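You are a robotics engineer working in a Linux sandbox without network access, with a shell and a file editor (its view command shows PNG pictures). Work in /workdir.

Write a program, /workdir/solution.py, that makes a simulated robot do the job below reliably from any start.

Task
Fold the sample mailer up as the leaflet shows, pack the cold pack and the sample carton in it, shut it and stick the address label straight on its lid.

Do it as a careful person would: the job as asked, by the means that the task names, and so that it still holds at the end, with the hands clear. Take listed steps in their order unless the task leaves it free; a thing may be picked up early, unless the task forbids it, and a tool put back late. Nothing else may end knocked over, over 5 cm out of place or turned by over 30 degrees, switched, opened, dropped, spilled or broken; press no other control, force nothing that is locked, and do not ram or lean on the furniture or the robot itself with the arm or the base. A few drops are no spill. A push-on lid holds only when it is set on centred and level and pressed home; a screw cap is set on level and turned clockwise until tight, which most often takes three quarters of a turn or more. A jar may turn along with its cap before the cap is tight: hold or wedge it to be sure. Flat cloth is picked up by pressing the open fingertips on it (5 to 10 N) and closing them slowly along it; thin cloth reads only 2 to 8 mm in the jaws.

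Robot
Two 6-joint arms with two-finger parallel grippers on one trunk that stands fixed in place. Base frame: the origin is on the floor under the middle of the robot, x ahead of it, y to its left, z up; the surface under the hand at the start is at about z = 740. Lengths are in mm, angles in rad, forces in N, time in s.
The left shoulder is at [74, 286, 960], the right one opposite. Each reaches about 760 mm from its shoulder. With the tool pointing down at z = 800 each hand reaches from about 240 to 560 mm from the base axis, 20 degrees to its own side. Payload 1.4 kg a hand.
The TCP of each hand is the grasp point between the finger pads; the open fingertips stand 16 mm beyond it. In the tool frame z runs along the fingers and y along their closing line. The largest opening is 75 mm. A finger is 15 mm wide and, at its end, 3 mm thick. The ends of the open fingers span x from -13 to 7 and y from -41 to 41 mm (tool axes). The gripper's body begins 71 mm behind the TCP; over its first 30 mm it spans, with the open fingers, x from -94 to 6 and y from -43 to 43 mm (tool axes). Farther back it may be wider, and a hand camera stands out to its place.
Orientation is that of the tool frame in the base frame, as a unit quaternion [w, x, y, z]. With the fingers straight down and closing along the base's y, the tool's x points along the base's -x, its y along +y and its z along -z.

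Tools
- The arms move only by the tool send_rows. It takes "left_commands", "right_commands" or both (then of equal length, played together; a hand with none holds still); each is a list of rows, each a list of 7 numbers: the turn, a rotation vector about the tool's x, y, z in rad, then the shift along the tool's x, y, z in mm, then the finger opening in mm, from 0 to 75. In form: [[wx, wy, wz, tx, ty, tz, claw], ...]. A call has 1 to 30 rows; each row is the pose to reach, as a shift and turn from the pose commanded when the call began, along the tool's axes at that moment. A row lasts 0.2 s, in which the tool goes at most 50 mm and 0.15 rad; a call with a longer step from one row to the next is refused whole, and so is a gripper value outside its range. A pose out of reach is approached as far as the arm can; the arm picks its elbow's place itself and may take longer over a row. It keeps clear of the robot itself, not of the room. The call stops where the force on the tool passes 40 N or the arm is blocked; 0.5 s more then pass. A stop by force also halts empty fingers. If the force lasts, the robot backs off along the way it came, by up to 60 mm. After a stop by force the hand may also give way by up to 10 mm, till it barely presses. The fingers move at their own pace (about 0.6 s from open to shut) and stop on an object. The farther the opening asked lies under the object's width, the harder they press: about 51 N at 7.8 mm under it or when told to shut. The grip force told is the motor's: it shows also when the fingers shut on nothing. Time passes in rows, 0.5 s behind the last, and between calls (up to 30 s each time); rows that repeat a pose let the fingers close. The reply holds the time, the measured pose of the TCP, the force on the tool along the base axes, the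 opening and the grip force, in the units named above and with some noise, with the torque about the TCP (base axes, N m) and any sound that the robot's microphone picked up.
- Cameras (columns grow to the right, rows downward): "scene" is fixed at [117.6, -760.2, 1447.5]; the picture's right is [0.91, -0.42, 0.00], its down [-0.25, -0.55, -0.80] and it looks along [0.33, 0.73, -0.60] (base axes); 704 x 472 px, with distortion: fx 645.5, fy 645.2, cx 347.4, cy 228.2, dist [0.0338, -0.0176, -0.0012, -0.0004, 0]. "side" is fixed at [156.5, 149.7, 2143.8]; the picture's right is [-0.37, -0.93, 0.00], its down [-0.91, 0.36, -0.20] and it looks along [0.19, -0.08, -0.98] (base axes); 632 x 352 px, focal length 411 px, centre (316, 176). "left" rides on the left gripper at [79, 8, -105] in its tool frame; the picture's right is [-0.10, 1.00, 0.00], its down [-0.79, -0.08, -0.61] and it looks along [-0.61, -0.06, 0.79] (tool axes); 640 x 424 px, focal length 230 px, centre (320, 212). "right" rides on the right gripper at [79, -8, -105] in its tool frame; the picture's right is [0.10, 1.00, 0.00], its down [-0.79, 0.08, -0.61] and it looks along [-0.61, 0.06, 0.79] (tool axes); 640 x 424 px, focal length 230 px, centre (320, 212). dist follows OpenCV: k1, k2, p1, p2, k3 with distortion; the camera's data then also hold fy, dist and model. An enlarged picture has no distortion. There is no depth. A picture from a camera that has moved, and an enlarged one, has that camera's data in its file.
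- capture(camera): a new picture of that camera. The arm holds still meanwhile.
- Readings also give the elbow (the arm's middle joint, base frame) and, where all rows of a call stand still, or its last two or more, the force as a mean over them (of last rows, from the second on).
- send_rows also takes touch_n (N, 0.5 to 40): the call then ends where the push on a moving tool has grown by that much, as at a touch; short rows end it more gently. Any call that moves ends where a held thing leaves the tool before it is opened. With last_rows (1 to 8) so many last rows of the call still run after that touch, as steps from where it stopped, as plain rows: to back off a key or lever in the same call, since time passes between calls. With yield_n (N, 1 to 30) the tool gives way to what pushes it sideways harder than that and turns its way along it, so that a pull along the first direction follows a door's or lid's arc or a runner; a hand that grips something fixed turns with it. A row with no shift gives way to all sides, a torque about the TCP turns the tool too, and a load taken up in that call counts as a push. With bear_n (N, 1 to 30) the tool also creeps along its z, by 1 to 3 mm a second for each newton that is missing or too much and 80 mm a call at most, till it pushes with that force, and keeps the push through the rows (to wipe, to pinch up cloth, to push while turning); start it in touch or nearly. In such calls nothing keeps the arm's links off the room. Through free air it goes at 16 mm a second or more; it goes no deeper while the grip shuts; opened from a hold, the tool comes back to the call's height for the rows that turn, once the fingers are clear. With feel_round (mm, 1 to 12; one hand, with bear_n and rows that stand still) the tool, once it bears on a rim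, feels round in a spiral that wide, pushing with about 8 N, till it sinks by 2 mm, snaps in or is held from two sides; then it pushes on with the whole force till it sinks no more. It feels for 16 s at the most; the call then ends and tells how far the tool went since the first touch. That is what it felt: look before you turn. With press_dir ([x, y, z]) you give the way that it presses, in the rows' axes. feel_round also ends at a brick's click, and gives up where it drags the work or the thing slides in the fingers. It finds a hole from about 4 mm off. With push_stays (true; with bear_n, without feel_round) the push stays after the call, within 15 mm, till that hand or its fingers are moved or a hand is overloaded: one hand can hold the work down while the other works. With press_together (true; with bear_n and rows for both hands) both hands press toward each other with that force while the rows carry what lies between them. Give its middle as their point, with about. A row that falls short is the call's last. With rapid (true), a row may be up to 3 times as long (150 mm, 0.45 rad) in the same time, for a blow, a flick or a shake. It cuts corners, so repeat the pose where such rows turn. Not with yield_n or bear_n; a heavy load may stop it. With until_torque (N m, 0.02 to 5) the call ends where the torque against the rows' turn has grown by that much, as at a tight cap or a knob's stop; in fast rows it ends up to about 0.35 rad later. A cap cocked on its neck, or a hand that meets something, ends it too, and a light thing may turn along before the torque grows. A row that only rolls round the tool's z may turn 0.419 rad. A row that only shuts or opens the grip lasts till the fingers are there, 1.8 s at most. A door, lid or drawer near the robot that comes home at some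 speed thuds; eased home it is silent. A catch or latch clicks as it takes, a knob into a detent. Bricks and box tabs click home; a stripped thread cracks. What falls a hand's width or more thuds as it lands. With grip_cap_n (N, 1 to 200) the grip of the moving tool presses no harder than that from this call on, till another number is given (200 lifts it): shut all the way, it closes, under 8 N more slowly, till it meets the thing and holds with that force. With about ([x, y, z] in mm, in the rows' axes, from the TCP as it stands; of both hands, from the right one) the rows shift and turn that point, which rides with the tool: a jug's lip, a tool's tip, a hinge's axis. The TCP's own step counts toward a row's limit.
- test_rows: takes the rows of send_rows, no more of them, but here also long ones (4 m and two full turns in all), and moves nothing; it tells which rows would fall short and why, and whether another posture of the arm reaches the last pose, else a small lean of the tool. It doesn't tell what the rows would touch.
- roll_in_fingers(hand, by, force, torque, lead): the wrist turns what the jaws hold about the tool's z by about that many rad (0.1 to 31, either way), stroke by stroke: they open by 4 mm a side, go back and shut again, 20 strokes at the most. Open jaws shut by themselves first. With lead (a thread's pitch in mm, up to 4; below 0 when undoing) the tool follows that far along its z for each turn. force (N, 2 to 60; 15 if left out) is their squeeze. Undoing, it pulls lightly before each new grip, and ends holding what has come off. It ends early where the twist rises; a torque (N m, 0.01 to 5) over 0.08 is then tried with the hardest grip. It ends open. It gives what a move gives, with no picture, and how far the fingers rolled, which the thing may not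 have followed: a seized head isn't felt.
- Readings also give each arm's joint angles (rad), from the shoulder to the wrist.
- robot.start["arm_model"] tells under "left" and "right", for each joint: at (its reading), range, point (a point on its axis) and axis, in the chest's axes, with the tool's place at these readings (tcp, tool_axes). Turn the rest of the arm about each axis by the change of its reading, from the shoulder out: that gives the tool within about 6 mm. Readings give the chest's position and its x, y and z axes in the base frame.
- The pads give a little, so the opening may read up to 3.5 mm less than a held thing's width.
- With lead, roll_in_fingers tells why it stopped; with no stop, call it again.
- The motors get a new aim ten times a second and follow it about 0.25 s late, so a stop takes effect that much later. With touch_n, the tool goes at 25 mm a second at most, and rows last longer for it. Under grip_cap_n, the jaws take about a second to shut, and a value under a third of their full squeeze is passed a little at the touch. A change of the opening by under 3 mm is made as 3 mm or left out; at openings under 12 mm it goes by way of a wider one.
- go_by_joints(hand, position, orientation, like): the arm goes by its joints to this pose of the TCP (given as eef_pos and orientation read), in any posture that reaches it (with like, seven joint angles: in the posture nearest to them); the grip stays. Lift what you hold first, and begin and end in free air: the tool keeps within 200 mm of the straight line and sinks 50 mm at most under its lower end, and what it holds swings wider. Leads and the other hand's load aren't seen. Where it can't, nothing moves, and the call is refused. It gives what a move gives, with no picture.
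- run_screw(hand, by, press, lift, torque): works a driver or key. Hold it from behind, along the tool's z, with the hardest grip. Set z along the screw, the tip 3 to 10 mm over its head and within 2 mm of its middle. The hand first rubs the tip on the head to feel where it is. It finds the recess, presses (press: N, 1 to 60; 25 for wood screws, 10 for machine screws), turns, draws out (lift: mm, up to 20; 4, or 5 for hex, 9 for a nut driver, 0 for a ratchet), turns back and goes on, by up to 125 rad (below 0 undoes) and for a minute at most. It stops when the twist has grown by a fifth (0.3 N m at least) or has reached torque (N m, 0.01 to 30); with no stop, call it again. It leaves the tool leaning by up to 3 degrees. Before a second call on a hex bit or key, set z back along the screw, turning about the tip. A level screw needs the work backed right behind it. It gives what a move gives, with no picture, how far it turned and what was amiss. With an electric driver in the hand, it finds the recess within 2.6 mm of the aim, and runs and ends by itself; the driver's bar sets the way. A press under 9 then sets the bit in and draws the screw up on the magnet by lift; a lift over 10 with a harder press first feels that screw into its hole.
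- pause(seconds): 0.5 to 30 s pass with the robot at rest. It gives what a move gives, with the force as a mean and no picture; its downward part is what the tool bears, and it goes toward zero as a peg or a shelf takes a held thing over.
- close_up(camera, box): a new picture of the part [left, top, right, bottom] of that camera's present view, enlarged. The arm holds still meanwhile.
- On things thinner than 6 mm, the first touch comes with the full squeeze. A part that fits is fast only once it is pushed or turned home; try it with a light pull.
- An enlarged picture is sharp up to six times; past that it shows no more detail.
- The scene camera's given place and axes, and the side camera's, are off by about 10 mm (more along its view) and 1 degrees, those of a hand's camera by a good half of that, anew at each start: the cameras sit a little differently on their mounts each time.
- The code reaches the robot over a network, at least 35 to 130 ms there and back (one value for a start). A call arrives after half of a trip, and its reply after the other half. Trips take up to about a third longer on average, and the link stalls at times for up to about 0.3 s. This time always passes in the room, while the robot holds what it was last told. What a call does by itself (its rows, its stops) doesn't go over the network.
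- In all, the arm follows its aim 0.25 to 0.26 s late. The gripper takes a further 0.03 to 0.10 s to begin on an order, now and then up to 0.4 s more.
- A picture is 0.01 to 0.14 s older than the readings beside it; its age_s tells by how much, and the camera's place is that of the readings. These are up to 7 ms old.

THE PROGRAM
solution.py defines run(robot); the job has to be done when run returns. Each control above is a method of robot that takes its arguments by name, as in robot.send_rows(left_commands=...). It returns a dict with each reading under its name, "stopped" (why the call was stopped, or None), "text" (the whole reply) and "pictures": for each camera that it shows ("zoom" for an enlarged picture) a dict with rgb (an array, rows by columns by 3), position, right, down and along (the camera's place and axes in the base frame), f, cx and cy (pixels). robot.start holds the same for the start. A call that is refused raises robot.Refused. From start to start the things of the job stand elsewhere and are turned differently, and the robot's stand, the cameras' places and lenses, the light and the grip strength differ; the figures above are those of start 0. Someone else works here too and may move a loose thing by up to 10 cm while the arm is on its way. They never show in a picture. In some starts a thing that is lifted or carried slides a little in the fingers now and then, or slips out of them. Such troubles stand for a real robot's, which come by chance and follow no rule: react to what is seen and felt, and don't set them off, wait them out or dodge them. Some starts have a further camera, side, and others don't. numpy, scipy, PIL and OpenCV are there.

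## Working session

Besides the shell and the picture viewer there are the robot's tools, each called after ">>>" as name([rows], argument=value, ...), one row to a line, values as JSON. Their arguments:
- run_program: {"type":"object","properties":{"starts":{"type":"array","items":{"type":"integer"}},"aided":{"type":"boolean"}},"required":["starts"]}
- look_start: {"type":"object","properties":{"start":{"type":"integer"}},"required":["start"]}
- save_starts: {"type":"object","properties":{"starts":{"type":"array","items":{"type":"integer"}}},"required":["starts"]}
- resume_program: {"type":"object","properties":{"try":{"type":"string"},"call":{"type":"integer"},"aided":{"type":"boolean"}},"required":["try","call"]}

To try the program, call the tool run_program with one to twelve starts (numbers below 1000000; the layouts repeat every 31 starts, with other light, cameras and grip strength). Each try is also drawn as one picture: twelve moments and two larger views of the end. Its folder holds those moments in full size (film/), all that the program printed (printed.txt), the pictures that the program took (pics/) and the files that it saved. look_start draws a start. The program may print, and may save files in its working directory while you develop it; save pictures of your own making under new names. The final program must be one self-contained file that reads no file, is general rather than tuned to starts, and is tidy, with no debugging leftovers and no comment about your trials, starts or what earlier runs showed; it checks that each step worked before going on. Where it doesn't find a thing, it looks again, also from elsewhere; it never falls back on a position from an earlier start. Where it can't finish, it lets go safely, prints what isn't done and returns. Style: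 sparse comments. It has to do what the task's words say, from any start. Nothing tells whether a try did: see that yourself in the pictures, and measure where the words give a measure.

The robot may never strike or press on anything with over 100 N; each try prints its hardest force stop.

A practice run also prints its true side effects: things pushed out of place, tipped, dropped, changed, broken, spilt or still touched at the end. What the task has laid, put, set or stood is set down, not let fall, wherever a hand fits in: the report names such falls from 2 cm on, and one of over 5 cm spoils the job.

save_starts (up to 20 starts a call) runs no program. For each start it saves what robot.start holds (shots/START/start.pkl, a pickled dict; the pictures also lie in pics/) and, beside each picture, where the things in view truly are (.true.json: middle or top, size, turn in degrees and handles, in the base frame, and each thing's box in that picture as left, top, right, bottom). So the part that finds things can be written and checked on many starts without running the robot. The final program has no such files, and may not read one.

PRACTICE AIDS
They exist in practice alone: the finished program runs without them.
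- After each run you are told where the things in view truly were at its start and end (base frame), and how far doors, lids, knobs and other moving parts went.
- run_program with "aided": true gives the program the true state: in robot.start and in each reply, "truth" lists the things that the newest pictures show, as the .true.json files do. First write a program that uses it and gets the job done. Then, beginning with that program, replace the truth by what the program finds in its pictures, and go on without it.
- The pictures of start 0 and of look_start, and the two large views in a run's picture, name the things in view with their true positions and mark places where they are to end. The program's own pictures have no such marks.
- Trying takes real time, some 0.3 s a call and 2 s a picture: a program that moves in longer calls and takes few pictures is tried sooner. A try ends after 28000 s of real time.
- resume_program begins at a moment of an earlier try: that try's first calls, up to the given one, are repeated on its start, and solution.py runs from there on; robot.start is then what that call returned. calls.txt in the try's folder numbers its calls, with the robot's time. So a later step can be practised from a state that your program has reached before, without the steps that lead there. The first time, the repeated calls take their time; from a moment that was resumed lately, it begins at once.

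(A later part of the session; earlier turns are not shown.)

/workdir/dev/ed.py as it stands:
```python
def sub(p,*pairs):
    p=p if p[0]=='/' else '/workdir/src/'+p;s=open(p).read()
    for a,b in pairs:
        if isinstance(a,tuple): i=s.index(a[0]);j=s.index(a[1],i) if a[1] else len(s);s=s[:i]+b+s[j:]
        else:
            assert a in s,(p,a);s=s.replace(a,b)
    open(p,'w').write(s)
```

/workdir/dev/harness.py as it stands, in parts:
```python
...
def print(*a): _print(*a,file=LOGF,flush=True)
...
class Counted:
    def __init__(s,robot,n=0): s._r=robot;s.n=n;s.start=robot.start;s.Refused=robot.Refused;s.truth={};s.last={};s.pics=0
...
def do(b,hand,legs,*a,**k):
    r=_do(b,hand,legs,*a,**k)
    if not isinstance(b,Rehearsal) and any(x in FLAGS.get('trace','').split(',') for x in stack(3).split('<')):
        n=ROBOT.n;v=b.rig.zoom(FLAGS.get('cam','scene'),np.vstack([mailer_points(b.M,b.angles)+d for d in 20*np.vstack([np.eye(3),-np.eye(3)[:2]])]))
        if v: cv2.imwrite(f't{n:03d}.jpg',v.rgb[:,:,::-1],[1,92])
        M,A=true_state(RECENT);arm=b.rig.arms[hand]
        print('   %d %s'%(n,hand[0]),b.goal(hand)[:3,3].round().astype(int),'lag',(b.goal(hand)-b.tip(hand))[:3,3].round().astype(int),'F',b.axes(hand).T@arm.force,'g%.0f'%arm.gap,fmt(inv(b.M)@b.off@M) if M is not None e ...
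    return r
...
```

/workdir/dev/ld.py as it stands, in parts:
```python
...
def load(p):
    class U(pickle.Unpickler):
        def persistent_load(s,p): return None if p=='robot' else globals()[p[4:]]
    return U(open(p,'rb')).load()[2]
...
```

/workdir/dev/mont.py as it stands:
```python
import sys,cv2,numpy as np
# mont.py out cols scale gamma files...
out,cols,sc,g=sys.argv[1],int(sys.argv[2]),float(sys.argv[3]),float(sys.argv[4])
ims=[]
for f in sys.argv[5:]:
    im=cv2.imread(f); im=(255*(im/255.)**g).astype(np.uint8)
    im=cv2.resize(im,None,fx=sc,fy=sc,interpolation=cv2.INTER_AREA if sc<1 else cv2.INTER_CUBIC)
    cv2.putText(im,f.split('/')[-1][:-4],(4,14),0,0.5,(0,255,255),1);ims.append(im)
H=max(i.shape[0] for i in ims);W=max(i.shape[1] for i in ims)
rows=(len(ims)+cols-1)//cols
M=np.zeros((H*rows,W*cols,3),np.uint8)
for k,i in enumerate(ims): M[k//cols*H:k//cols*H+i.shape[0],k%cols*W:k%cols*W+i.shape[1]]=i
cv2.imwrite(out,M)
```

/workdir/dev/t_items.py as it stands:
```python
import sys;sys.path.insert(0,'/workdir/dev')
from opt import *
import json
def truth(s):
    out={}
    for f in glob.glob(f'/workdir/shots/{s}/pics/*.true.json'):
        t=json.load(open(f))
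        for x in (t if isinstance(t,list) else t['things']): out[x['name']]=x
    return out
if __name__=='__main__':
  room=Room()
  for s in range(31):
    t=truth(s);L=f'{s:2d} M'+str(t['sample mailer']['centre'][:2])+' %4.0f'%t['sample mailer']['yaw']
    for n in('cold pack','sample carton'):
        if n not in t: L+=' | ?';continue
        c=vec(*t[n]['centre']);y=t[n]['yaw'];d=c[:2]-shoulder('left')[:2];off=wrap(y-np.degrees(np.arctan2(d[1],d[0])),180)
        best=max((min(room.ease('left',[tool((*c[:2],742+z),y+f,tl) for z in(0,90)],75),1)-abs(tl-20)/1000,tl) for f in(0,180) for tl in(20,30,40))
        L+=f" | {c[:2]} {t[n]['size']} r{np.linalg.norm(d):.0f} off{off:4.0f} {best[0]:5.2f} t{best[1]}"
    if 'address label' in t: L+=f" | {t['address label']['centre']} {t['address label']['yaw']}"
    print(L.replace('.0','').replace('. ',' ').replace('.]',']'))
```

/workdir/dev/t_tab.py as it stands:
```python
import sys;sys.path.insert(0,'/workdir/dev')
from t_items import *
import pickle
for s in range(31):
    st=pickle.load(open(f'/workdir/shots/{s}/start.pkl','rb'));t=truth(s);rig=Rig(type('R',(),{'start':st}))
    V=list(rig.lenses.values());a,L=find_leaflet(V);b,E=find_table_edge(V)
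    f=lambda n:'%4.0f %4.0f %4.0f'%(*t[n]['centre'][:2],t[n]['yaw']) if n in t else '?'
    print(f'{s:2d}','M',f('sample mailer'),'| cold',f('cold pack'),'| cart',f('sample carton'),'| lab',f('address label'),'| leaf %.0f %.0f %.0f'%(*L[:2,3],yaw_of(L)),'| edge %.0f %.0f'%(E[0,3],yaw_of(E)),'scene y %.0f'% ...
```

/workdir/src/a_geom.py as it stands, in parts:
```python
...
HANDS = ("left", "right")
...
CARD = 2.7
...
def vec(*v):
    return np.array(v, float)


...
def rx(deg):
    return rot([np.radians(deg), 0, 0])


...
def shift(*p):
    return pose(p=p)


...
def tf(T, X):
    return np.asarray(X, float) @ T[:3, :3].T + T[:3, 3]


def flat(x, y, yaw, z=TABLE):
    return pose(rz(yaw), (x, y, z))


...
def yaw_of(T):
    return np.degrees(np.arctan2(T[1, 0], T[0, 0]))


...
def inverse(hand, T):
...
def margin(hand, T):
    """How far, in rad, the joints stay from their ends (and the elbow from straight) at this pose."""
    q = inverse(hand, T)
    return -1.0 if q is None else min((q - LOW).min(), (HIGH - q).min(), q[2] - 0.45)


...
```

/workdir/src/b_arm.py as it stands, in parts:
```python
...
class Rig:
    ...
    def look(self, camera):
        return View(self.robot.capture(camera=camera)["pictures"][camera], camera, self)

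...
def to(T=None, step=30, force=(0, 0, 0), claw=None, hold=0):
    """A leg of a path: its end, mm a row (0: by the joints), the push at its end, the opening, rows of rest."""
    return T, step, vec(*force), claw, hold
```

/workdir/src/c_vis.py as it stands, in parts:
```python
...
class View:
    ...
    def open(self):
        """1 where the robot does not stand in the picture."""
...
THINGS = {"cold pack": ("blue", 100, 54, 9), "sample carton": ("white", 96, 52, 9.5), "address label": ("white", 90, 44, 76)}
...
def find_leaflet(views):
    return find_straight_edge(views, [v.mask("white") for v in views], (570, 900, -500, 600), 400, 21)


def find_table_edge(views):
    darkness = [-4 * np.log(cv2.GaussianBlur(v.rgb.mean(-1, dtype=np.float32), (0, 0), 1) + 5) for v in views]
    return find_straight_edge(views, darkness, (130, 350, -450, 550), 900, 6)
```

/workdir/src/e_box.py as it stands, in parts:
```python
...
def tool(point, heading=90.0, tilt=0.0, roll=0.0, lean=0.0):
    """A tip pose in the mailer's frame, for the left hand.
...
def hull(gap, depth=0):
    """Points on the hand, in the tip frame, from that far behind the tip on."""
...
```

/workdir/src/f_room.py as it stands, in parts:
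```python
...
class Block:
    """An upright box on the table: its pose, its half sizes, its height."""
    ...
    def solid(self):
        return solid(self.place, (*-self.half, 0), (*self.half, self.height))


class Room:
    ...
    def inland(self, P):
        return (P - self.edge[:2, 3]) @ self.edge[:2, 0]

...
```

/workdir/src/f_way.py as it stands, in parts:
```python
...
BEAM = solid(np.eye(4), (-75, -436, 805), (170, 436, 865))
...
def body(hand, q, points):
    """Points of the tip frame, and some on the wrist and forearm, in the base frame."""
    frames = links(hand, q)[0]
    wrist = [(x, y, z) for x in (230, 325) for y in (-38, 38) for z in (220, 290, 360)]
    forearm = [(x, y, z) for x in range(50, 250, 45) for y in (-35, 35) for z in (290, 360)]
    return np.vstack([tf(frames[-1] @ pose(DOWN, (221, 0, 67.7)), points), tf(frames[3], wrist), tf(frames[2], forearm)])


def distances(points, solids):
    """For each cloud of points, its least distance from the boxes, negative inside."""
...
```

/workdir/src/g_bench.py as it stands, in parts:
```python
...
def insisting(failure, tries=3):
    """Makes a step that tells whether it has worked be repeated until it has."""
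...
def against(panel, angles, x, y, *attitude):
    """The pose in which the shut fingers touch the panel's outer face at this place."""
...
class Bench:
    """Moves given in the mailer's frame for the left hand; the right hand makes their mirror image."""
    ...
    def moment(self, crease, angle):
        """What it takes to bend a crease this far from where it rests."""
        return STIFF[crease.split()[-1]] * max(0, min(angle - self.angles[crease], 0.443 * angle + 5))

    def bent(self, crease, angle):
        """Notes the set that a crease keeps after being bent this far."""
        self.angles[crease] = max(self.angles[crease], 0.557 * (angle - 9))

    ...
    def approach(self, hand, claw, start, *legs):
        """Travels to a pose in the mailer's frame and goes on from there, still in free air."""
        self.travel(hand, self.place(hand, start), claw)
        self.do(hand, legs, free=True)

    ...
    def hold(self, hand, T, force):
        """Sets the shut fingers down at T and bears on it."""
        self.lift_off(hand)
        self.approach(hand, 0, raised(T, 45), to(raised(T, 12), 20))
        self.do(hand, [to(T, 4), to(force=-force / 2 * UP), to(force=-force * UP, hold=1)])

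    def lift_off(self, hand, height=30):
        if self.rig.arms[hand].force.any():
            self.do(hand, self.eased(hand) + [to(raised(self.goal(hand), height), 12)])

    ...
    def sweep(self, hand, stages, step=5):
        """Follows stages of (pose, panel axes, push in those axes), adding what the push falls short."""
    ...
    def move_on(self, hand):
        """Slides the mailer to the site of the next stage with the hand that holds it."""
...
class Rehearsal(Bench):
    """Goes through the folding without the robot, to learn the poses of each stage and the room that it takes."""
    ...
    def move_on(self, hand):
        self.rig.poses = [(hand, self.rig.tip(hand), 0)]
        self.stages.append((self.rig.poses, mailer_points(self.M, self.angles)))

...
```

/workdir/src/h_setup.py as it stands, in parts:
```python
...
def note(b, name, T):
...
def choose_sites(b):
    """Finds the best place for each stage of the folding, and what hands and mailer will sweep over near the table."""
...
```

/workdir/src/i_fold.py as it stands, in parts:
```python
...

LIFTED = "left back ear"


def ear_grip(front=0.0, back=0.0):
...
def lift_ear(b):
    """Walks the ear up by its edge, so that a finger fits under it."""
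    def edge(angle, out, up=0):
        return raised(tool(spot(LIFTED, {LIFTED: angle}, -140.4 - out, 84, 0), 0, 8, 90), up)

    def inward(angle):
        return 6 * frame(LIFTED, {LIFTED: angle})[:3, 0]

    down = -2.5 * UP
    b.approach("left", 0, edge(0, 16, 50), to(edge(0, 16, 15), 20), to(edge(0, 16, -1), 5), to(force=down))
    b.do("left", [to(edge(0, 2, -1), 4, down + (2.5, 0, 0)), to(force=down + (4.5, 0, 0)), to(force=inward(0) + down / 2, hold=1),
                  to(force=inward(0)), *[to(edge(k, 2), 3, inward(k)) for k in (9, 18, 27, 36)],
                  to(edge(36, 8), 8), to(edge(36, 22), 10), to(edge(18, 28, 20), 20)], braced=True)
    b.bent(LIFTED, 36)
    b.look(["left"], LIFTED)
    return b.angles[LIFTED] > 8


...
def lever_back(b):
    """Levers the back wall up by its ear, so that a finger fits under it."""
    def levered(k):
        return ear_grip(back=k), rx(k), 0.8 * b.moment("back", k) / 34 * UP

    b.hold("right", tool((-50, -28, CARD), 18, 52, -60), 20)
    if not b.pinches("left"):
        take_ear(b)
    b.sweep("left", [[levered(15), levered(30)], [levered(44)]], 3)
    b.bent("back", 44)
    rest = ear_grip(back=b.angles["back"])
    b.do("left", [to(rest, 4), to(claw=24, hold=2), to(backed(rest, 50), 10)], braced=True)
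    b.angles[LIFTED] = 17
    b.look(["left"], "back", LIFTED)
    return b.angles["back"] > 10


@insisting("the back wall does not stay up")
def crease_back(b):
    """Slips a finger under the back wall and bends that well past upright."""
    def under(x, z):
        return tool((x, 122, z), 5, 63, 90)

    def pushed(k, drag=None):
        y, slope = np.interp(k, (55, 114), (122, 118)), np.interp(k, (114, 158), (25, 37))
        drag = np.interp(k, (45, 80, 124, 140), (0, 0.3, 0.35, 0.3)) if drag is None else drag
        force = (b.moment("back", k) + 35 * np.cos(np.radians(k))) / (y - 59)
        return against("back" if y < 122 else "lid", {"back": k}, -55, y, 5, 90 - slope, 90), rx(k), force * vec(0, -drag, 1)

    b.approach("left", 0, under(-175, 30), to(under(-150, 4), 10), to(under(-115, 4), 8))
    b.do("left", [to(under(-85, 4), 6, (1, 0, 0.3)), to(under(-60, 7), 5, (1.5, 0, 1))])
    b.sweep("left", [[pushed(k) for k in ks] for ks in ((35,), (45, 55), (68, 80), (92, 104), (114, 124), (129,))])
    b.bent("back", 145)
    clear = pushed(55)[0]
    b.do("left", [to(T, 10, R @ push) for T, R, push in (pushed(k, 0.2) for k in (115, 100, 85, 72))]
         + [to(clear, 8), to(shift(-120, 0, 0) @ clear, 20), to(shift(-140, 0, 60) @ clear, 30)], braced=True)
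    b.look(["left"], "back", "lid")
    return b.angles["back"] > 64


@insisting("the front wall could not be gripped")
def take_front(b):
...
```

>>> resume_program(try="073_start16", call=99, aided=true)

```text
start 16: the program ran to its end; ended at 375 s after 103 calls; force stops 0; side effects: parcel front is still touched; picture: runs/074_start16/film.png
truly, at the start (base frame, mm): sample mailer middle [441.0, 112.0, 741.0], turned -89.0 degrees; cold pack middle [543.0, 429.0, 749.0], turned 109.0 degrees; sample mailer inside top [445.0, 112.0, 743.0], turned -89.0 degrees; sample carton middle [361.0, 412.0, 749.0], turned 177.0 degrees; address label middle [485.0, -301.0, 816.0], turned -54.0 degrees; sample mailer right front ear middle [355.0, -1.0, 741.0], turned to -0.0 degrees (shut 90.0, open 0.0); sample mailer left front ear middle [349.0, 221.0, 741.0], turned to -0.0 degrees (shut 90.0, open 0.0); sample mailer left inner wall middle [437.0, 301.0, 741.0], turned to 0.0 degrees (shut 90.0, open 0.0); sample mailer left wall top middle [437.0, 267.0, 741.0], turned to 0.0 degrees (shut 90.0, open 0.0); sample mailer left outer wall middle [438.0, 232.0, 741.0], turned to -0.0 degrees (shut 90.0, open 0.0); sample mailer front wall middle [351.0, 110.0, 741.0], turned to 0.0 degrees (shut 90.0, open 0.0); sample mailer right wall top middle [445.0, -43.0, 741.0], turned to 0.0 degrees (shut 90.0, open 0.0); sample mailer right outer wall middle [444.0, -8.0, 741.0], turned to -0.0 degrees (shut 90.0, open 0.0); sample mailer right inner wall middle [446.0, -77.0, 741.0], turned to 0.0 degrees (shut 90.0, open 0.0); sample mailer left back ear middle [528.0, 225.0, 741.0], turned to 0.0 degrees (shut 90.0, open 0.0); sample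 mailer right back ear middle [533.0, 3.0, 741.0], turned to 0.0 degrees (shut 90.0, open 0.0)
truly, at the end (base frame, mm): sample mailer middle [399.0, -31.0, 741.0], turned -92.0 degrees; cold pack middle [543.0, 429.0, 749.0], turned 109.0 degrees; sample mailer inside top [403.0, -32.0, 743.0], turned -92.0 degrees; sample carton middle [366.0, 459.0, 749.0], turned -177.0 degrees; address label middle [485.0, -301.0, 816.0], turned -54.0 degrees; sample mailer left front ear middle [345.0, 82.0, 772.0], turned to 0.0 degrees (shut 90.0, open 0.0); sample mailer front wall middle [340.0, -29.0, 773.0], turned to 89.3 degrees (shut 90.0, open 0.0); sample mailer left outer wall middle [404.0, 88.0, 742.0], turned to 0.0 degrees (shut 90.0, open 0.0); sample mailer left wall top middle [406.0, 123.0, 742.0], turned to 0.9 degrees (shut 90.0, open 0.0); sample mailer left back ear middle [472.0, 76.0, 770.0], turned to 8.1 degrees (shut 90.0, open 0.0); sample mailer left inner wall middle [407.0, 157.0, 743.0], turned to 0.8 degrees (shut 90.0, open 0.0); sample mailer back wall middle [472.0, -35.0, 770.0], turned to 65.0 degrees (shut 90.0, open 0.0); sample mailer right lid wing middle [506.0, -136.0, 851.0], turned to -1.3 degrees (shut 90.0, open 0.0); sample mailer right front ear middle [335.0, -140.0, 772.0], turned to 0.3 degrees (shut 90.0, open 0.0); sample mailer left lid wing middle [513.0, 64.0, 851.0], turned to 1.4 degrees (shut 90.0, open 0.0); sample mailer tuck flap middle [545.0, -38.0, 928.0], turned to 0.0 degrees (shut 90.0, open 0.0)
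truly, parts that move: sample mailer right front ear turns from 90 (shut) to 0 (open) degrees: -0 at the start, -0 to 0.3 on the way, 0.3 at the end; sample mailer left front ear turns from 90 (shut) to 0 (open) degrees: -0 at the start, -0 to -0 on the way, 0 at the end; sample mailer left inner wall turns from 90 (shut) to 0 (open) degrees: 0 at the start, 0 to 0.8 on the way, 0.8 at the end; sample mailer left wall top turns from 90 (shut) to 0 (open) degrees: 0 at the start, 0 to 3.8 on the way, 0.9 at the end; sample mailer left outer wall turns from 90 (shut) to 0 (open) degrees: -0 at the start, -6.3 to 1.1 on the way, 0 at the end; sample mailer front wall turns from 90 (shut) to 0 (open) degrees: 0 at the start, 0 to 89.3 on the way, 89.3 at the end; sample mailer right wall top turns from 90 (shut) to 0 (open) degrees: 0 at the start, 0 to 0.6 on the way, 0.6 at the end; sample mailer right outer wall turns from 90 (shut) to 0 (open) degrees: -0 at the start, -0 to 1.9 on the way, 0.6 at the end
[117] failed lift_ear gaps 60.1 0.0 LBE6
[185] look crease_back 0.55 (0.6 0.4 0.1) BW-11
[191] look raise_walls 0.59 (0.1 0.2 0.1) 
done calls 202 pics 53 380s
```

```bash
cd /workdir; cut -c1-170 runs/074_start16/log.txt | grep -v "^!!"
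```

```text
===== 3 raising the front and back walls
  look 107 raise_walls le ri sc si share 0.69 moved (0.8 -0.7 0.1) err (0.6 -1.0 0.2) |  | off  0.2s
> take_ear 107
> lift_ear 107
   109 l [-156   84   -1] lag [ 2 -1  0] F [ 0.   0.  -2.5] g0 (-0 -0 0.1) 
   111 l [-165   84   46] lag [-1  0  2] F [0. 0. 0.] g0 (-0 -0 0.1) LBE6
  look 117 lift_ear le ri sc si share 0.67 moved (0.9 -0.9 0.1) err (0.9 -0.9 0.1) | LBE6 | off  0.8s
> lift_ear 117
   119 l [-156   84   -1] lag [0 1 0] F [ 0.   0.  -2.5] g0 (-0 -0 0.1) LBE6
   121 l [-165   84   46] lag [0 1 3] F [0. 0. 0.] g0 (-0 -0 0.1) LBE11
  look 127 lift_ear le ri sc si share 0.67 moved (0.7 -0.6 0.1) err (0.7 -0.6 0.1) | LBE11 | off  0.8s
> crease_front 130
  look 145 crease_front le ri sc si share 0.82 moved (4.0 0.8 -0.6) err (-0.3 -0.0 -0.2) | FW35 LBE31 | off  1.0s
> lever_back 145
   147 r [-50 -28  15] lag [1 4 3] F [0. 0. 0.] g0 (-0 -0 -0.3) FW35 LBE31
   149 r [-50 -28   3] lag [1 5 4] F [  0.   0. -20.] g0 (-0 -0 -0.3) FW35 LBE31
   151 l [-97  84  24] lag [2 4 1] F [-0.  -1.2  2. ] g2 (-1 -0 -0.0) FW35 BW29 LBE32
   153 l [-97  78  30] lag [2 4 2] F [ 0.6 -1.7  2.2] g2 (-1 -0 -0.0) FW35 BW43 LBE32
   155 l [-139   83   46] lag [-2  1  5] F [0. 0. 0.] g24 (-1 -0 -0.1) FW35 LBE17
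  look 161 lever_back le ri sc si share 0.69 moved (0.1 0.2 0.1) err (0.8 0.4 0.2) | FW35 BW15 LBE17 | off  1.6s
> crease_back 161
   163 l [-115  122    4] lag [-2  1  1] F [0. 0. 0.] g0 (0 0 0.2) FW35 BW15 LBE17
   165 l [-60 122   7] lag [ 8 -6  1] F [1.5 0.  1. ] g0 (4 6 -4.6) FW35 BW18 LBE40
   167 l [-55 124  18] lag [10 -2  8] F [-0.  -1.2  1.8] g0 (4 7 -5.0) FW35 BW21 LBE43
   169 l [-55 112  41] lag [ 9 -3 12] F [ 1.6 -2.7  2. ] g0 (5 8 -5.7) FW35 BW46 LBE38
   171 l [-55  81  60] lag [ 7  1 11] F [ 2.  -5.1  0.8] g0 (5 8 -5.7) FW35 BW94 LBE20
   173 l [-55  54  62] lag [ 9 -6 10] F [ 2. -6. -1.] g0 (3 6 -4.4) FW35 BW111 LBE20 LO-6 LT4 RO2
   175 l [-55  33  55] lag [2 4 9] F [ 2.  -6.  -3.8] g0 (3 5 -3.3) FW35 BW135 LID-6 RBE-2 RW-6
   177 l [-55  28  53] lag [1 0 5] F [ 2.  -5.1 -3.9] g0 (3 5 -3.3) FW35 BW135 LID-6 RBE-2 RW-7
   179 l [-195  112  101] lag [ 0 -5 -1] F [0. 0. 0.] g0 (3 5 -3.3) FW35 BW68 LBE8
  look 185 crease_back le ri sc si share 0.55 moved (3.2 5.5 -3.3) err (0.6 0.4 0.1) | FW35 BW68 | off BW-11 1.6s
  look 191 raise_walls le ri sc si share 0.59 moved (0.1 -0.1 0.2) err (0.1 0.2 0.1) | LBE8 | off  1.8s
> take_front 191
   193 l [-52 -99  12] lag [ 1 -1  0] F [0. 0. 0.] g38 (-0 0 0.2) FW33 BW67 LBE8
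   195 l [-52 -69  24] lag [-8  2 -5] F [ 0.  0. -4.] g2 (9 -0 0.9) FW68 BW65 LBE8
   197 l [-52 -59  26] lag [-9 -4 -3] F [ 0.  0. -6.] g2 (12 4 -0.8) FW89 BW65 LBE8
  look 202 raise_walls le ri sc si share 0.71 moved (11.3 3.6 -0.7) err (-0.7 -0.2 0.0) | FW89 BW65 LBE8 | off  1.0s
CK 4 call 202 pics 53 380s
done
```

```bash
cd /workdir; for r in 039 040 041 042 043 044 045 046; do echo == $r; grep -o "^[^=]\{0,26\}\|BW=[0-9]*" runs/${r}_start16/printed.txt | paste -sd' ' | sed 's/  */ /g' | grep -o "[a-z]* *[a-zA-Z]*[^B]\{0,22\}BW=[0-9]*" | sed 's/\[[^]]*\]*//g' | paste -sd'|' | cut -c1-700; done; grep -n "def pushed\|def sweep_back" -A3 dev/e2[89].py dev/e3*.py | head -20
```

```text
== 039
 at  lag BW=86| at  lag BW=113| at  lag BW=134| at  lag BW=141| at  lag BW=144| at  lag BW=146| at  lag BW=148|flat ( BW=148| reloc free  1.2 BW=83| BW=|s reloc up  1.4 BW=80| reloc centred  BW=80|s at  l BW=| at  lag BW=80| at  lag BW=75| at  lag BW=68| backear (| at  l BW=| at  lag BW=67| at  lag BW=67| at  lag BW=67| frontear (|s at  l BW=| at  lag BW=| at  lag BW=68| at  lag BW=68
== 040
 at  lag BW=86| at  lag BW=111| at  lag BW=134| at  lag BW=142| at  lag BW=146| at  lag BW=148| at  lag BW=150|flat ( BW=150| reloc free  1.2 BW=|s reloc up  0.6 BW=81| reloc centred  BW=81|s at  l BW=81| at  lag BW=81| at  lag BW=77| at  lag BW=68| backear (| at  l BW=| at  lag BW=68| at  lag BW=68| at  lag BW=68| frontear (| reloc righted  -1 BW=78| BW=78|s at  l BW=| at  lag BW=| at  lag BW=79| at  lag BW=79
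== 041
lag frontear (
== 042

== 043

== 044
g press (
== 045

== 046
 at  l BW=| at  lag BW=| at  lag BW=87| at  lag BW=80| backear (| at  l BW=80| at  lag BW=80| at  lag BW=73| at  lag BW=73| frontear (| reloc righted  BW=74| BW=74| CK ears 178 163s FW BW=74|over ( BW=74| FW BW=74| FW BW=74| FW BW=74| FW BW=74| FW BW=74| FW BW=74|held ( BW=74| reloc held  -0. BW=74
```

```bash
cd /workdir; P=runs/074_start16; python dev/mont.py tmp/m.png 3 0.6 0.7 $P/t171.jpg $P/t175.jpg $P/t179.jpg
```

```text
(no output)
```

View /workdir/tmp/m.png

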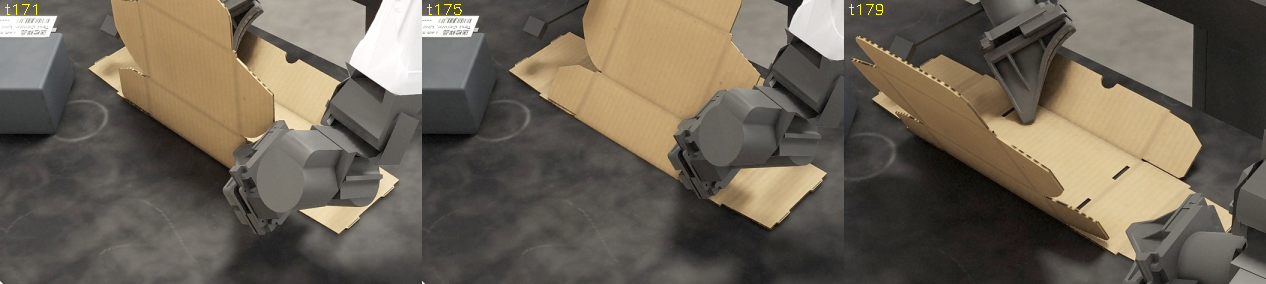

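```bash
cd /workdir; grep -h -A1 "walk " runs/0*/printed.txt | cut -c1-150 | tail -24; grep -n "lift_ear(" dev/e*.py | head -5
```

```text
--
  walk [-170.7   -1.2   43.9] [-0.1  0.9 -0.5] LO=1 LT=-0 LI=-0
  free [-240.    -0.6    5.1] [ 0.3 -0.3  1. ] LO=1 LT=-0 LI=-0
--
  walk left goal [-122.9   88.    44.5] is [-102.    86.9   33.7] F [-0.  -0.5 -0.5] gap 0.0
ear ([417.0, 67.0, 742.0], -86.0, 0) FW=0 BW=-0 RFE=0 LBE=-0 LO=-0 LT=0 LI=0 RO=0 RT=-0 RI=-0 LW=0
--
  walk left goal [-122.9   88.    44.5] is [-124.2   88.5   34. ] F [-4.1  1.2  2.5] gap 0.0
ear ([393.0, 23.0, 741.0], -89.0, 0) FW=0 RFE=0 LBE=16 RBE=0 LO=-0 LT=0 LI=0 RO=0 RT=0 RI=0 LW=0
--
  walk BW=-0 LID=0 LW=1 left goal [-121.3  188.2   55.3] is [-75.7 167.4  37.7] F [-1.1  0.2 -0.8] gap 0.0
  rest BW=-0 LID=? LW=1
--
  walk BW=-0 LID=0 LW=0 left goal [-126.8  188.2   32. ] is [-94.  176.8  22.6] F [-0.1 -0.3 -1.3] gap 0.0
  rest BW=-0 LID=0 LW=0
--
  walk FW=0 right goal [ -24.  -109.6   40.4] is [-17.2 -79.6  42.7] F [-0.2 -0.1 -1.9] gap 0.0
  at [-24. -85.  45.] lag [ -9.  -1. -22.] F [0.  0.  3.2] FW=0
--
  walk BW=0 LBE=28 LID=? LW=0 left goal [-132.2   84.    34. ] is [-133.1   81.8   24.3] F [-3.   0.9 -0.9] gap 0.0
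  rest BW=0 LBE=8 LID=? LW=0
--
  walk FW=? BW=0 LBE=29 left goal [-132.2   84.    34. ] is [-133.2   82.1   24.4] F [-5.   0.6  0.2] gap 0.0
  rest FW=? BW=0 LBE=8
dev/e19.py:1:def lift_ear(b,hand,wall,end=36):
dev/e19.py:25:    lift_ear(b,'left','back')
dev/e21.py:6:def lift_ear(b,hand,wall,end=36):
dev/e21.py:18:    lift_ear(b,'left','back');relocate(b)
```

```bash
cd /workdir; python - <<'E'
import sys;sys.path.insert(0,'dev')
from ed import sub
sub('i_fold.py',
('''for k in (9, 18, 27, 36)],
                  to(edge(36, 8), 8), to(edge(36, 22), 10), to(edge(18, 28, 20), 20)], braced=True)
    b.bent(LIFTED, 36)''','''for k in (9, 18, 27, 36, 45)],
                  to(edge(45, 8), 8), to(edge(45, 22), 10), to(edge(22, 28, 20), 20)], braced=True)
    b.bent(LIFTED, 32)'''),
(('@insisting("the back wall does not stay up")','@insisting("the front wall could not be gripped")'),'''def back_push(b, angle, drag=None):
    """The stage of a sweep that has the back wall at this angle."""
    y, slope = np.interp(angle, (55, 114), (122, 118)), np.interp(angle, (114, 158), (25, 37))
    drag = np.interp(angle, (45, 80, 124, 140, 158), (0, 0.3, 0.35, 0.3, 0.15)) if drag is None else drag
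    force = (b.moment("back", angle) + 35 * np.cos(np.radians(angle)) + 56 * max(0, angle - 135)) / (y - 59)
    return against("back" if y < 122 else "lid", {"back": angle}, -55, y, 5, 90 - slope, 90), rx(angle), force * vec(0, -drag, 1)


def release_back(b, angle):
    """Lets the back wall spring back from this angle."""
    b.bent("back", angle + 2)
    clear = back_push(b, b.angles["back"] - 16)[0]
    easing = [back_push(b, k, 0.2) for k in np.arange(angle - 13, b.angles["back"], -14)]
    b.do("left", [to(T, 10, R @ push) for T, R, push in easing]
         + [to(clear, 8), to(shift(-120, 0, 0) @ clear, 20), to(shift(-140, 0, 60) @ clear, 30)], braced=True)
    b.lift_off("right", 70)
    b.look(HANDS, "back", "lid")


@insisting("the back wall does not come up")
def raise_back(b):
    """Slips a finger under the back wall and bends that over until the lid meets the holding hand."""
    def under(x, z):
        return tool((x, 122, z), 5, 63, 90)

    if not b.rig.arms["right"].force.any():
        b.hold("right", FLOOR_HOLD, 20)
    b.approach("left", 0, under(-175, 30), to(under(-150, 4), 10), to(under(-115, 4), 8))
    b.do("left", [to(under(-85, 4), 6, (1, 0, 0.3)), to(under(-60, 7), 5, (1.5, 0, 1))])
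    b.sweep("left", [[back_push(b, k) for k in ks] for ks in ((35,), (45, 55), (68, 80), (92, 104), (114, 124), (129,))])
    release_back(b, 129)
    return b.angles["back"] > 45


@insisting("the back wall does not stay up")
def crease_back(b):
    """Bends the back wall on, with the mailer held beside the lid's way."""
    start = back_push(b, min(75, b.angles["back"]) - 14)[0]
    b.hold("right", tool((-146, -20, CARD), 0, 42, 90), 26)
    b.approach("left", 0, shift(-120, 0, 0) @ start, to(start, 12))
    b.sweep("left", [[back_push(b, k) for k in ks] for ks in ((70, 85), (100, 112), (124, 134), (143, 150), (154,), (158,), (158,))])
    release_back(b, 156)
    return b.angles["back"] > 72


'''),
('''    b.hold("right", tool((-50, -28, CARD), 18, 52, -60), 20)
''','''    b.hold("right", FLOOR_HOLD, 20)
'''),
('''LIFTED = "left back ear"
''','''LIFTED = "left back ear"
FLOOR_HOLD = tool((-50, -28, CARD), 18, 52, -60)
'''),
('''    crease_back(b)
    b.lift_off("right", 70)
    b.look(HANDS, "front", "back")
''','''    raise_back(b)
    crease_back(b)
'''))
E
python dev/t_choose.py 16 8 15 20 22 28 29 5 7 9 11 12 13 18 21 0 24 27 2 23 2>&1 | cut -c1-250
```

```text
16 8s |435 100  -80 m0.19 b37 f36 l49|435 160  -90 m0.36 b70 f31 l68|390  60  -90 m0.36 b28 f81 l99|375  60  -90 m0.59 b50 f28 l99|360 120  -80 m0.31 b27 f28 l99 co[543 429]>[500 480] sa[361 412]>[360 460]
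 8 8s |375  40  -90 m0.12 b 6 f55 l15|390  80  -90 m0.59 b33 f39 l53|390  60  -90 m0.36 b28 f99 l99|375 100  -90 m0.59 b50 f36 l99|375 100  -80 m0.32 b37 f65 l88 sa[373 404]>[400 440] co[335 244]>[580 400]
15 8s |435 100  -80 m0.19 b37 f41 l 0|435 140  -90 m0.42 b70 f37 l42|390  60  -90 m0.36 b28 f58 l53|390 180  -90 m0.62 b63 f29 l99|375 140  -80 m0.32 b37 f41 l79 co[545 401]>[540 496]
20 8s |405  40  -90 m0.16 b34 f12 l 0|405  60  -90 m0.58 b46 f30 l76|390  60  -90 m0.36 b28 f63 l86|435 180  -90 m0.36 b99 f37 l99|375 140  -80 m0.32 b37 f86 l99 sa[505 362]>[500 380]
22 8s |390 -60  -90 m0.27 b20 f62 l23|390  60  -90 m0.58 b33 f35 l99|390  60  -90 m0.36 b28 f99 l29|390  60  -90 m0.66 b63 f93 l99|375  60  -80 m0.31 b37 f39 l99 sa[540 264]>[620 460]
28 8s |420  40  -80 m0.13 b23 f43 l 0|420  80  -90 m0.59 b58 f32 l69|420  80  -80 m0.57 b37 f99 l38|405 140  -90 m0.72 b77 f35 l99|375 140  -80 m0.32 b37 f94 l90 co[546 306]>[540 440]
29 8s |375 -60  -90 m0.21 b 6 f46 l 5|390  60  -90 m0.58 b33 f34 l99|390  60  -90 m0.36 b28 f99 l39|390  60  -90 m0.66 b63 f99 l99|375  60  -80 m0.31 b37 f69 l99 co[515 212]>[580 340]
 5 8s |390  40  -90 m0.17 b20 f24 l64|405 -60 -100 m0.52 b22 f26 l99|405 -60  -90 m0.58 b38 f70 l99|405 -60  -90 m0.68 b77 f70 l99|360  40  -80 m0.32 b27 f37 l99
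 7 8s |420 120  -80 m0.13 b23 f 9 l37|360 180  -80 m0.42 b21 f28 l99|390  60  -90 m0.36 b28 f15 l99|360 200  -90 m0.59 b37 f28 l99|390 160  -80 m0.23 b49 f15 l99 co[612 365]>[420 486]
 9 8s |435 100  -80 m0.19 b37 f21 l19|375 160  -80 m0.31 b32 f36 l99|390  60  -90 m0.36 b28 f99 l99|390  60  -90 m0.66 b63 f99 l99|375  60  -80 m0.31 b37 f29 l99 co[593 321]>[600 503]
11 8s |390  40  -90 m0.17 b20 f 8 l67|360 180  -80 m0.42 b21 f32 l99|390  60  -90 m0.36 b28 f60 l99|390  60  -90 m0.66 b63 f60 l99|360  80  -90 m0.29 b37 f48 l99 sa[310 416]>[320 491]
12 8s |390 -20  -90 m0.21 b20 f11 l67|405 180  -90 m0.28 b46 f29 l99|390  60  -90 m0.36 b28 f87 l99|390  60  -90 m0.66 b63 f44 l99|390 100  -90 m0.23 b63 f32 l99 co[664 233]>[580 360]
13 8s |420 100  -80 m0.14 b23 f18 l99|420 200  -90 m0.21 b58 f24 l99|435 120  -80 m0.34 b52 f55 l99|435 120  -90 m0.73 b99 f53 l99|420 120  -90 m0.16 b91 f39 l99 sa[422 481]>[420 500] co[609 322]>[620 480]
18 8s |390  40  -90 m0.17 b20 f11 l74|360 220  -80 m0.20 b21 f23 l99|390  60  -90 m0.36 b28 f53 l99|390  60  -90 m0.66 b63 f46 l99|360  80  -90 m0.29 b37 f30 l99
21 8s |435 100  -80 m0.19 b37 f13 l22|420 180  -90 m0.29 b58 f45 l99|390  60  -90 m0.36 b28 f43 l99|390 180  -90 m0.62 b63 f33 l99|390 160  -80 m0.23 b49 f29 l99 co[619 505]>[580 500] sa[576 372]>[420 500]
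 0 8s |405 -60  -90 m0.31 b34 f39 l16|405  80  -90 m0.59 b46 f34 l70|390  60  -90 m0.36 b28 f99 l99|390  60  -90 m0.66 b63 f80 l99|375  80  -80 m0.31 b37 f37 l99 co[280 188]>[280 340] sa[521 118]>[620 300]
24 8s |405  20  -90 m0.24 b34 f17 l17|405 120  -90 m0.54 b46 f43 l99|390  60  -90 m0.36 b28 f98 l69|390  60  -90 m0.66 b63 f35 l99|360 100  -80 m0.32 b27 f29 l99 sa[307 430]>[540 380]
27 8s |405 -20  -90 m0.26 b34 f18 l17|405 140  -90 m0.45 b46 f39 l93|390  60  -90 m0.36 b28 f99 l99|390  60  -90 m0.66 b63 f99 l99|375  60  -80 m0.31 b37 f47 l99 sa[277 340]>[340 460]
 2 9s |435  80  -80 m0.18 b37 f34 l 9|435 140  -90 m0.42 b70 f33 l99|390  60  -90 m0.36 b28 f84 l99|390 140  -90 m0.67 b63 f34 l99|375 140  -80 m0.32 b37 f38 l99 sa[370 441]>[340 460] co[661 385]>[540 480]
23 8s |435  40  -80 m0.19 b37 f33 l99|435 100  -90 m0.50 b70 f43 l99|390  60  -90 m0.36 b28 f96 l99|360 140  -90 m0.54 b37 f31 l99|375 140  -80 m0.32 b37 f86 l99 co[599 387]>[560 440]
```

```bash
cd /workdir; cat > dev/t_limit.py <<'E'
import sys,time;sys.path.insert(0,'/workdir/dev')
from t_items import *
import pickle
class SI(StandIn):
    def follow(s,hand,legs,*a,**k):
        n=len(s.poses);r=super().follow(hand,legs);f=sys._getframe();L=[]
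        while f:
            if f.f_code.co_name in('lift_ear','take_ear','crease_front','lever_back','raise_back','crease_back','take_front','raise_walls','fold_ear','right_back','pinch_ears','roll_side','roll_sides','hold_lid','fold_flap','release_flap','shut_lid','fold_ears'): L.append(f.f_code.co_name)
            f=f.f_back
        for p in s.poses[n:]: NAME[id(p[1])]=L[0] if L else '?'
        return r
NAME={};StandIn=SI
import opt,t_items;t_items.StandIn=SI;opt.StandIn=SI;Rehearsal.__init__.__globals__['StandIn']=SI
ST=Rehearsal([raise_walls, fold_ears, roll_sides, fold_flaps, shut_lid]).stages
def bench(s):
    st=pickle.load(open(f'/workdir/shots/{s}/start.pkl','rb'));t=truth(s);b=Bench(type('R',(),{'start':st}))
    V=list(b.rig.lenses.values());a,L=find_leaflet(V);b.room.blocks['leaflet']=Block(L@shift(150,0,0),(150,240),260);b.room.edge=find_table_edge(V)[1]
    for n in THINGS: note(b,n,flat(*t[n]['centre'][:2],t[n]['yaw']))
    m=t['sample mailer'];b.M=flat(*m['centre'][:2],m['yaw']);return b
def limits(b,k,M):
    poses,ml=ST[k];R={}
    for h,T,c in poses:
        q=inverse(h,M@T);key=(NAME.get(id(T),'?'),h[0])
        v=[100*margin(h,M@T)]+([distances(body(h,q,hull(c)),[x]) for x in(BEAM,b.room.blocks['feeder'].solid(),b.room.blocks['leaflet'].solid())] if q is not None else [99]*3)
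        R[key]=np.minimum(R.get(key,[99]*4),v)
    return ' '.join(f'{n}/{h}:'+','.join(f'{t}{x:.0f}' for t,x,lim in zip('mbfl',v,(25,25,28,28)) if x<lim) for (n,h),v in R.items() if (v<(25,25,28,28)).any())+' mailer f%.0f l%.0f edge %.0f'%(*[distances(tf(M,ml),[b.room.blocks[n].solid()]) for n in('feeder','leaflet')],b.room.inland(tf(M,(0,-85,0))[:2]))
if __name__=='__main__':
  for s in map(int,sys.argv[1:]):
    b=bench(s);choose_sites(b);M=b.sites[0];print(s,'%.0f %.0f %.0f'%(*M[:2,3],yaw_of(M)),limits(b,0,M),flush=True)
E
python dev/t_limit.py 16 8 15 20 22 28 29 5 7 9 11 12 13 18 21 2>&1 | cut -c1-250
```

```text
16 435 100 -80 crease_front/l:m19 raise_back/l:m23 take_front/l:m19 mailer f78 l49 edge 127
8 375 40 -90 crease_front/l:m12 take_front/l:m12,b6 mailer f104 l15 edge 100
15 435 100 -80 crease_front/l:m19 raise_back/l:m23 take_front/l:m19 mailer f94 l0 edge 179
20 405 40 -90 take_ear/l:m19 crease_front/l:m23 raise_back/l:m16 crease_back/r:f12 crease_back/l:m22 take_front/l:m22 mailer f43 l0 edge 142
22 390 -60 -90 raise_back/l:l27 take_front/l:b20 mailer f63 l23 edge 88
28 420 40 -80 take_ear/l:l25 crease_front/l:m13 raise_back/l:l20 take_front/l:m23,b23 mailer f82 l0 edge 101
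29 375 -60 -90 take_ear/l:l22 crease_front/l:m21 raise_back/l:l18 take_front/l:b6 mailer f46 l5 edge 113
5 390 40 -90 crease_front/l:m17 raise_back/l:m24 take_front/l:m17,b20 mailer f24 l64 edge 75
7 420 120 -80 take_ear/l:m23 crease_front/l:m16 raise_back/l:m14 crease_back/r:f9 crease_back/l:m17 take_front/l:m13,b23 mailer f52 l37 edge 102
9 435 100 -80 crease_front/l:m19 raise_back/l:m23 crease_back/r:f21 take_front/l:m19 mailer f70 l19 edge 91
11 390 40 -90 crease_front/l:m17 raise_back/l:m24 take_front/l:m17,b20 mailer f8 l67 edge 87
12 390 -20 -90 crease_front/l:m21 crease_back/r:f21 take_front/l:b20 mailer f11 l67 edge 30
13 420 100 -80 crease_front/l:m14 crease_back/r:f18 take_front/l:m14,b23 mailer f58 l104 edge 19
18 390 40 -90 raise_walls/r:f22 crease_front/l:m17 raise_back/l:m24 crease_back/r:f20 take_front/l:m17,b20 mailer f11 l74 edge 75
21 435 100 -80 crease_front/l:m19 raise_back/l:m23 crease_back/r:f13 take_front/l:m19 mailer f56 l22 edge 73
```

```bash
cd /workdir; sed -i 's/return solid(self.place, (\*-self.half, 0), (\*self.half, self.height))/return solid(self.place, (*-self.half, -100), (*self.half, self.height))/' src/f_room.py; python dev/t_limit.py 8 15 20 22 28 29 2 0 24 27 2>&1 | cut -c1-250; python dev/t_tab.py 2>&1 | cut -c1-200 | head -40
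```

```text
8 375 40 -90 crease_front/l:m12 take_front/l:m12,b6 mailer f104 l15 edge 100
15 360 -40 -100 raise_walls/r:f18 take_ear/l:m23,l5 crease_front/r:b11,f19 lever_back/r:m18,b16 raise_back/l:l19 raise_back/r:m20 crease_back/r:f19 take_front/l:b5 mailer f5 l32 edge 101
20 375 40 -90 crease_front/l:m12 crease_back/r:f8 take_front/l:m12,b6 mailer f43 l-3 edge 112
22 390 -60 -90 raise_back/l:l27 take_front/l:b20 mailer f63 l23 edge 88
28 360 60 -90 take_ear/l:l26 crease_front/r:b18 crease_front/l:m7 raise_back/l:m23 crease_back/l:m24 take_front/l:m6,b-5 mailer f106 l-7 edge 41
29 375 -60 -90 take_ear/l:l22 crease_front/l:m21 raise_back/l:l18 take_front/l:b6 mailer f46 l5 edge 113
2 435 80 -80 crease_front/l:m18 take_front/l:m21 mailer f76 l9 edge 93
0 405 -60 -90  mailer f39 l16 edge 102
24 405 20 -90 crease_front/l:m24 crease_back/r:f17 take_front/l:m25 mailer f60 l17 edge 69
27 405 -20 -90  mailer f18 l17 edge 94
 0 M  392 -102  -89 | cold  280  188  -86 | cart  521  118 -172 | lab  537 -322  -70 | leaf 738 -8 -13 | edge 222 -2 scene y -760
 1 M  504  105 -164 | cold  574  336 -133 | cart  437  335  -13 | lab  543 -312 -119 | leaf 806 -12 6 | edge 270 -2 scene y -489
 2 M  453  106  -95 | cold  661  385  107 | cart  370  441 -147 | lab  457 -328  -52 | leaf 758 20 12 | edge 262 2 scene y -1041
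 3 M  540  -55   63 | cold  505  376  177 | cart  487  210  154 | lab  432 -361 -118 | leaf 802 -4 -9 | edge 274 -2 scene y 792
 4 M  474   64  138 | cold  613  269  -15 | cart  504  356   10 | lab  655 -391  -56 | leaf 830 152 4 | edge 278 0 scene y -609
 5 M  387   43  -11 | cold  607  479   46 | cart  482  431  103 | lab  537 -177  -89 | leaf 754 84 -4 | edge 230 0 scene y -475
 6 M  407   -3  -98 | cold  558  307 -143 | cart  386  350   45 | lab  641 -278  -96 | leaf 786 64 12 | edge 274 -2 scene y 682
 7 M  344  135  -82 | cold  612  365  -84 | cart  564  526  -21 | lab  425 -259  -57 | leaf 762 204 -6 | edge 234 -2 scene y 918
 8 M  451   19 -155 | cold  335  244  -38 | cart  373  404  -22 | lab  413 -388  -55 | leaf 670 -100 -7 | edge 190 0 scene y 693
 9 M  426  170    2 | cold  593  321   45 | cart  472  583   51 | lab  582 -142 -130 | leaf 750 224 0 | edge 258 2 scene y 904
10 M  465   16  121 | cold  509  386 -133 | cart  341  332 -120 | lab  486 -392 -127 | leaf 726 -60 15 | edge 210 -2 scene y -626
11 M  424  235  174 | cold  436  531  106 | cart  310  416   20 | lab  531 -207  -60 | leaf 750 100 0 | edge 218 0 scene y 918
12 M  411  109 -119 | cold  664  233  -61 | cart  510  472   47 | lab  513 -202 -122 | leaf 758 -24 9 | edge 278 -2 scene y -958
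13 M  442  144 -107 | cold  609  322 -132 | cart  422  481   92 | lab  547 -182 -103 | leaf 802 284 6 | edge 322 2 scene y 1040
14 M  431  -21 -107 | cold  435  339  -26 | cart  310  442   87 | lab  482 -318  -96 | leaf 746 76 0 | edge 214 -2 scene y 869
15 M  431  145   57 | cold  545  401 -125 | cart  315  576   92 | lab  417 -281  -84 | leaf 654 256 -3 | edge 174 2 scene y 1419
16 M  441  112  -89 | cold  543  429  109 | cart  361  412  177 | lab  485 -301  -54 | leaf 754 -260 13 | edge 222 -2 scene y 574
17 M  529  -86  124 | cold  520  342   24 | cart  360  310   62 | lab  546 -391  -74 | leaf 742 32 12 | edge 234 0 scene y 607
18 M  376  134  -76 | cold  595  405   60 | cart  470  385  141 | lab  495 -149 -103 | leaf 754 140 3 | edge 230 0 scene y 794
19 M  343  -11 -109 | cold  437  291 -127 | cart  303  308  133 | lab  387 -309 -122 | leaf 746 -20 -10 | edge 226 2 scene y 674
20 M  343   57  -73 | cold  351  457  -21 | cart  505  362 -180 | lab  302 -342  -54 | leaf 674 -28 4 | edge 174 -2 scene y 824
21 M  446  135   27 | cold  619  505  152 | cart  576  372 -179 | lab  447 -219 -126 | leaf 758 192 -3 | edge 278 0 scene y 712
22 M  338  105 -105 | cold  499  401  138 | cart  540  264    9 | lab  528 -309 -102 | leaf 674 136 12 | edge 218 -2 scene y -423
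23 M  404    9  -26 | cold  599  387  -90 | cart  439  398    0 | lab  414 -316  -91 | leaf 846 -408 -7 | edge 242 -3 scene y -686
24 M  437   61  -51 | cold  443  501   93 | cart  307  430   -7 | lab  475 -290 -114 | leaf 710 100 9 | edge 246 -4 scene y -612
25 M  394   57  -34 | cold  526  418 -110 | cart  361  414  -48 | lab  428 -335  -73 | leaf 750 76 12 | edge 246 -3 scene y -969
26 M  532  -32  120 | cold  549  439 -114 | cart  567  227  -65 | lab  448 -380  -95 | leaf 802 -96 -2 | edge 326 -2 scene y -793
27 M  423   20  -24 | cold  462  459  -80 | cart  277  340   11 | lab  557 -226 -106 | leaf 718 4 -3 | edge 226 0 scene y -474
28 M  410   21 -109 | cold  546  306  117 | cart  400  492  136 | lab  406 -326  -90 | leaf 654 60 10 | edge 238 2 scene y -698
29 M  295  -54  -73 | cold  515  212  -76 | cart  273  302  100 | lab  561 -289 -113 | leaf 670 0 13 | edge 178 -2 scene y -650
30 M  340    9 -104 | cold  372  285 -145 | cart  403  529  -74 | lab  487 -287 -110 | leaf 714 176 10 | edge 226 0 scene y -500
```

```bash
cd /workdir; python - <<'E'
import sys;sys.path.insert(0,'dev')
from ed import sub
sub('i_fold.py',('''    raise_back(b)
    crease_back(b)
''','''    raise_back(b)
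    b.hold("right", tool((0, 0, CARD), 0, 20), 5)
    b.move_on("right")
    crease_back(b)
'''))
sub('/workdir/dev/t_limit.py',("M=b.sites[0];print(s,'%.0f %.0f %.0f'%(*M[:2,3],yaw_of(M)),limits(b,0,M),flush=True)","print(s,*['%.0f %.0f %.0f '%(*M[:2,3],yaw_of(M))+limits(b,k,M)+' ||' for k,M in enumerate(b.sites[:2])],flush=True)"))
E
python dev/t_limit.py 8 15 20 22 28 29 2 24 5 7 11 12 13 18 21 2>&1 | sed 's/mailer//g' | cut -c1-250
```

```text
8 360 -60 -90 crease_front/r:b18 crease_front/l:m16 lever_back/r:m24  f31 l16 edge 85 || 420 20 -90   f70 l111 edge 145 ||
15 360 -40 -100 raise_walls/r:f18 take_ear/l:m23,l5 crease_front/r:b11,f19 lever_back/r:m18,b16 raise_back/l:l19 raise_back/r:m20  f5 l32 edge 101 || 390 60 -90 crease_back/r:f13 crease_back/l:m15 take_front/l:m15,b20  f58 l104 edge 132 ||
20 360 80 -90 take_ear/l:m25 crease_front/r:b18 crease_front/l:m10 raise_back/l:m10  f83 l9 edge 96 || 435 60 -80 take_front/l:m24  f86 l80 edge 173 ||
22 390 -60 -90 raise_back/l:l27  f63 l23 edge 88 || 405 0 -90 crease_back/l:l25  f94 l136 edge 102 ||
28 360 -40 -90 raise_walls/r:f27 crease_front/r:b18,f28 crease_front/l:m13  f6 l11 edge 38 || 420 40 -80 take_front/l:m23,b23  f82 l85 edge 101 ||
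29 375 -60 -90 take_ear/l:l22 crease_front/l:m21 raise_back/l:l18  f46 l5 edge 113 || 420 -20 -80 take_front/l:b23  f76 l97 edge 158 ||
2 405 0 -90 crease_front/l:m25  f27 l53 edge 60 || 435 80 -80 take_front/l:m21  f76 l154 edge 93 ||
24 405 -40 -90   f34 l27 edge 73 || 390 0 -90 crease_back/r:f23 take_front/l:m24,b20  f64 l178 edge 55 ||
5 390 40 -90 crease_front/l:m17 raise_back/l:m24  f24 l64 edge 75 || 420 0 -90   f26 l175 edge 105 ||
7 435 80 -80 crease_front/l:m18 lever_back/r:f25  f10 l18 edge 118 || 420 120 -80 ?/r:m20 crease_back/r:m12,f9 crease_back/l:m17 take_front/l:m13,b23  f52 l174 edge 102 ||
11 390 40 -90 crease_front/l:m17 raise_back/l:m24  f8 l67 edge 87 || 420 0 -90   f17 l182 edge 117 ||
12 405 -20 -90   f17 l52 edge 45 || 390 -60 -90 crease_back/r:f22 take_front/l:b20  f38 l216 edge 31 ||
13 435 20 -80 raise_walls/r:f25 crease_front/r:f26 crease_front/l:m20  f26 l98 edge 32 || 435 -60 -90   f22 l251 edge 29 ||
18 390 40 -90 raise_walls/r:f22 crease_front/l:m17 raise_back/l:m24  f11 l74 edge 75 || 390 -20 -90 crease_back/r:f26 take_front/l:b20  f19 l222 edge 75 ||
21 390 20 -90 raise_walls/r:f25 crease_front/r:f25 crease_front/l:m18  f20 l64 edge 27 || 435 100 -80 crease_back/r:m19,f13 take_front/l:m19  f56 l162 edge 73 ||
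```

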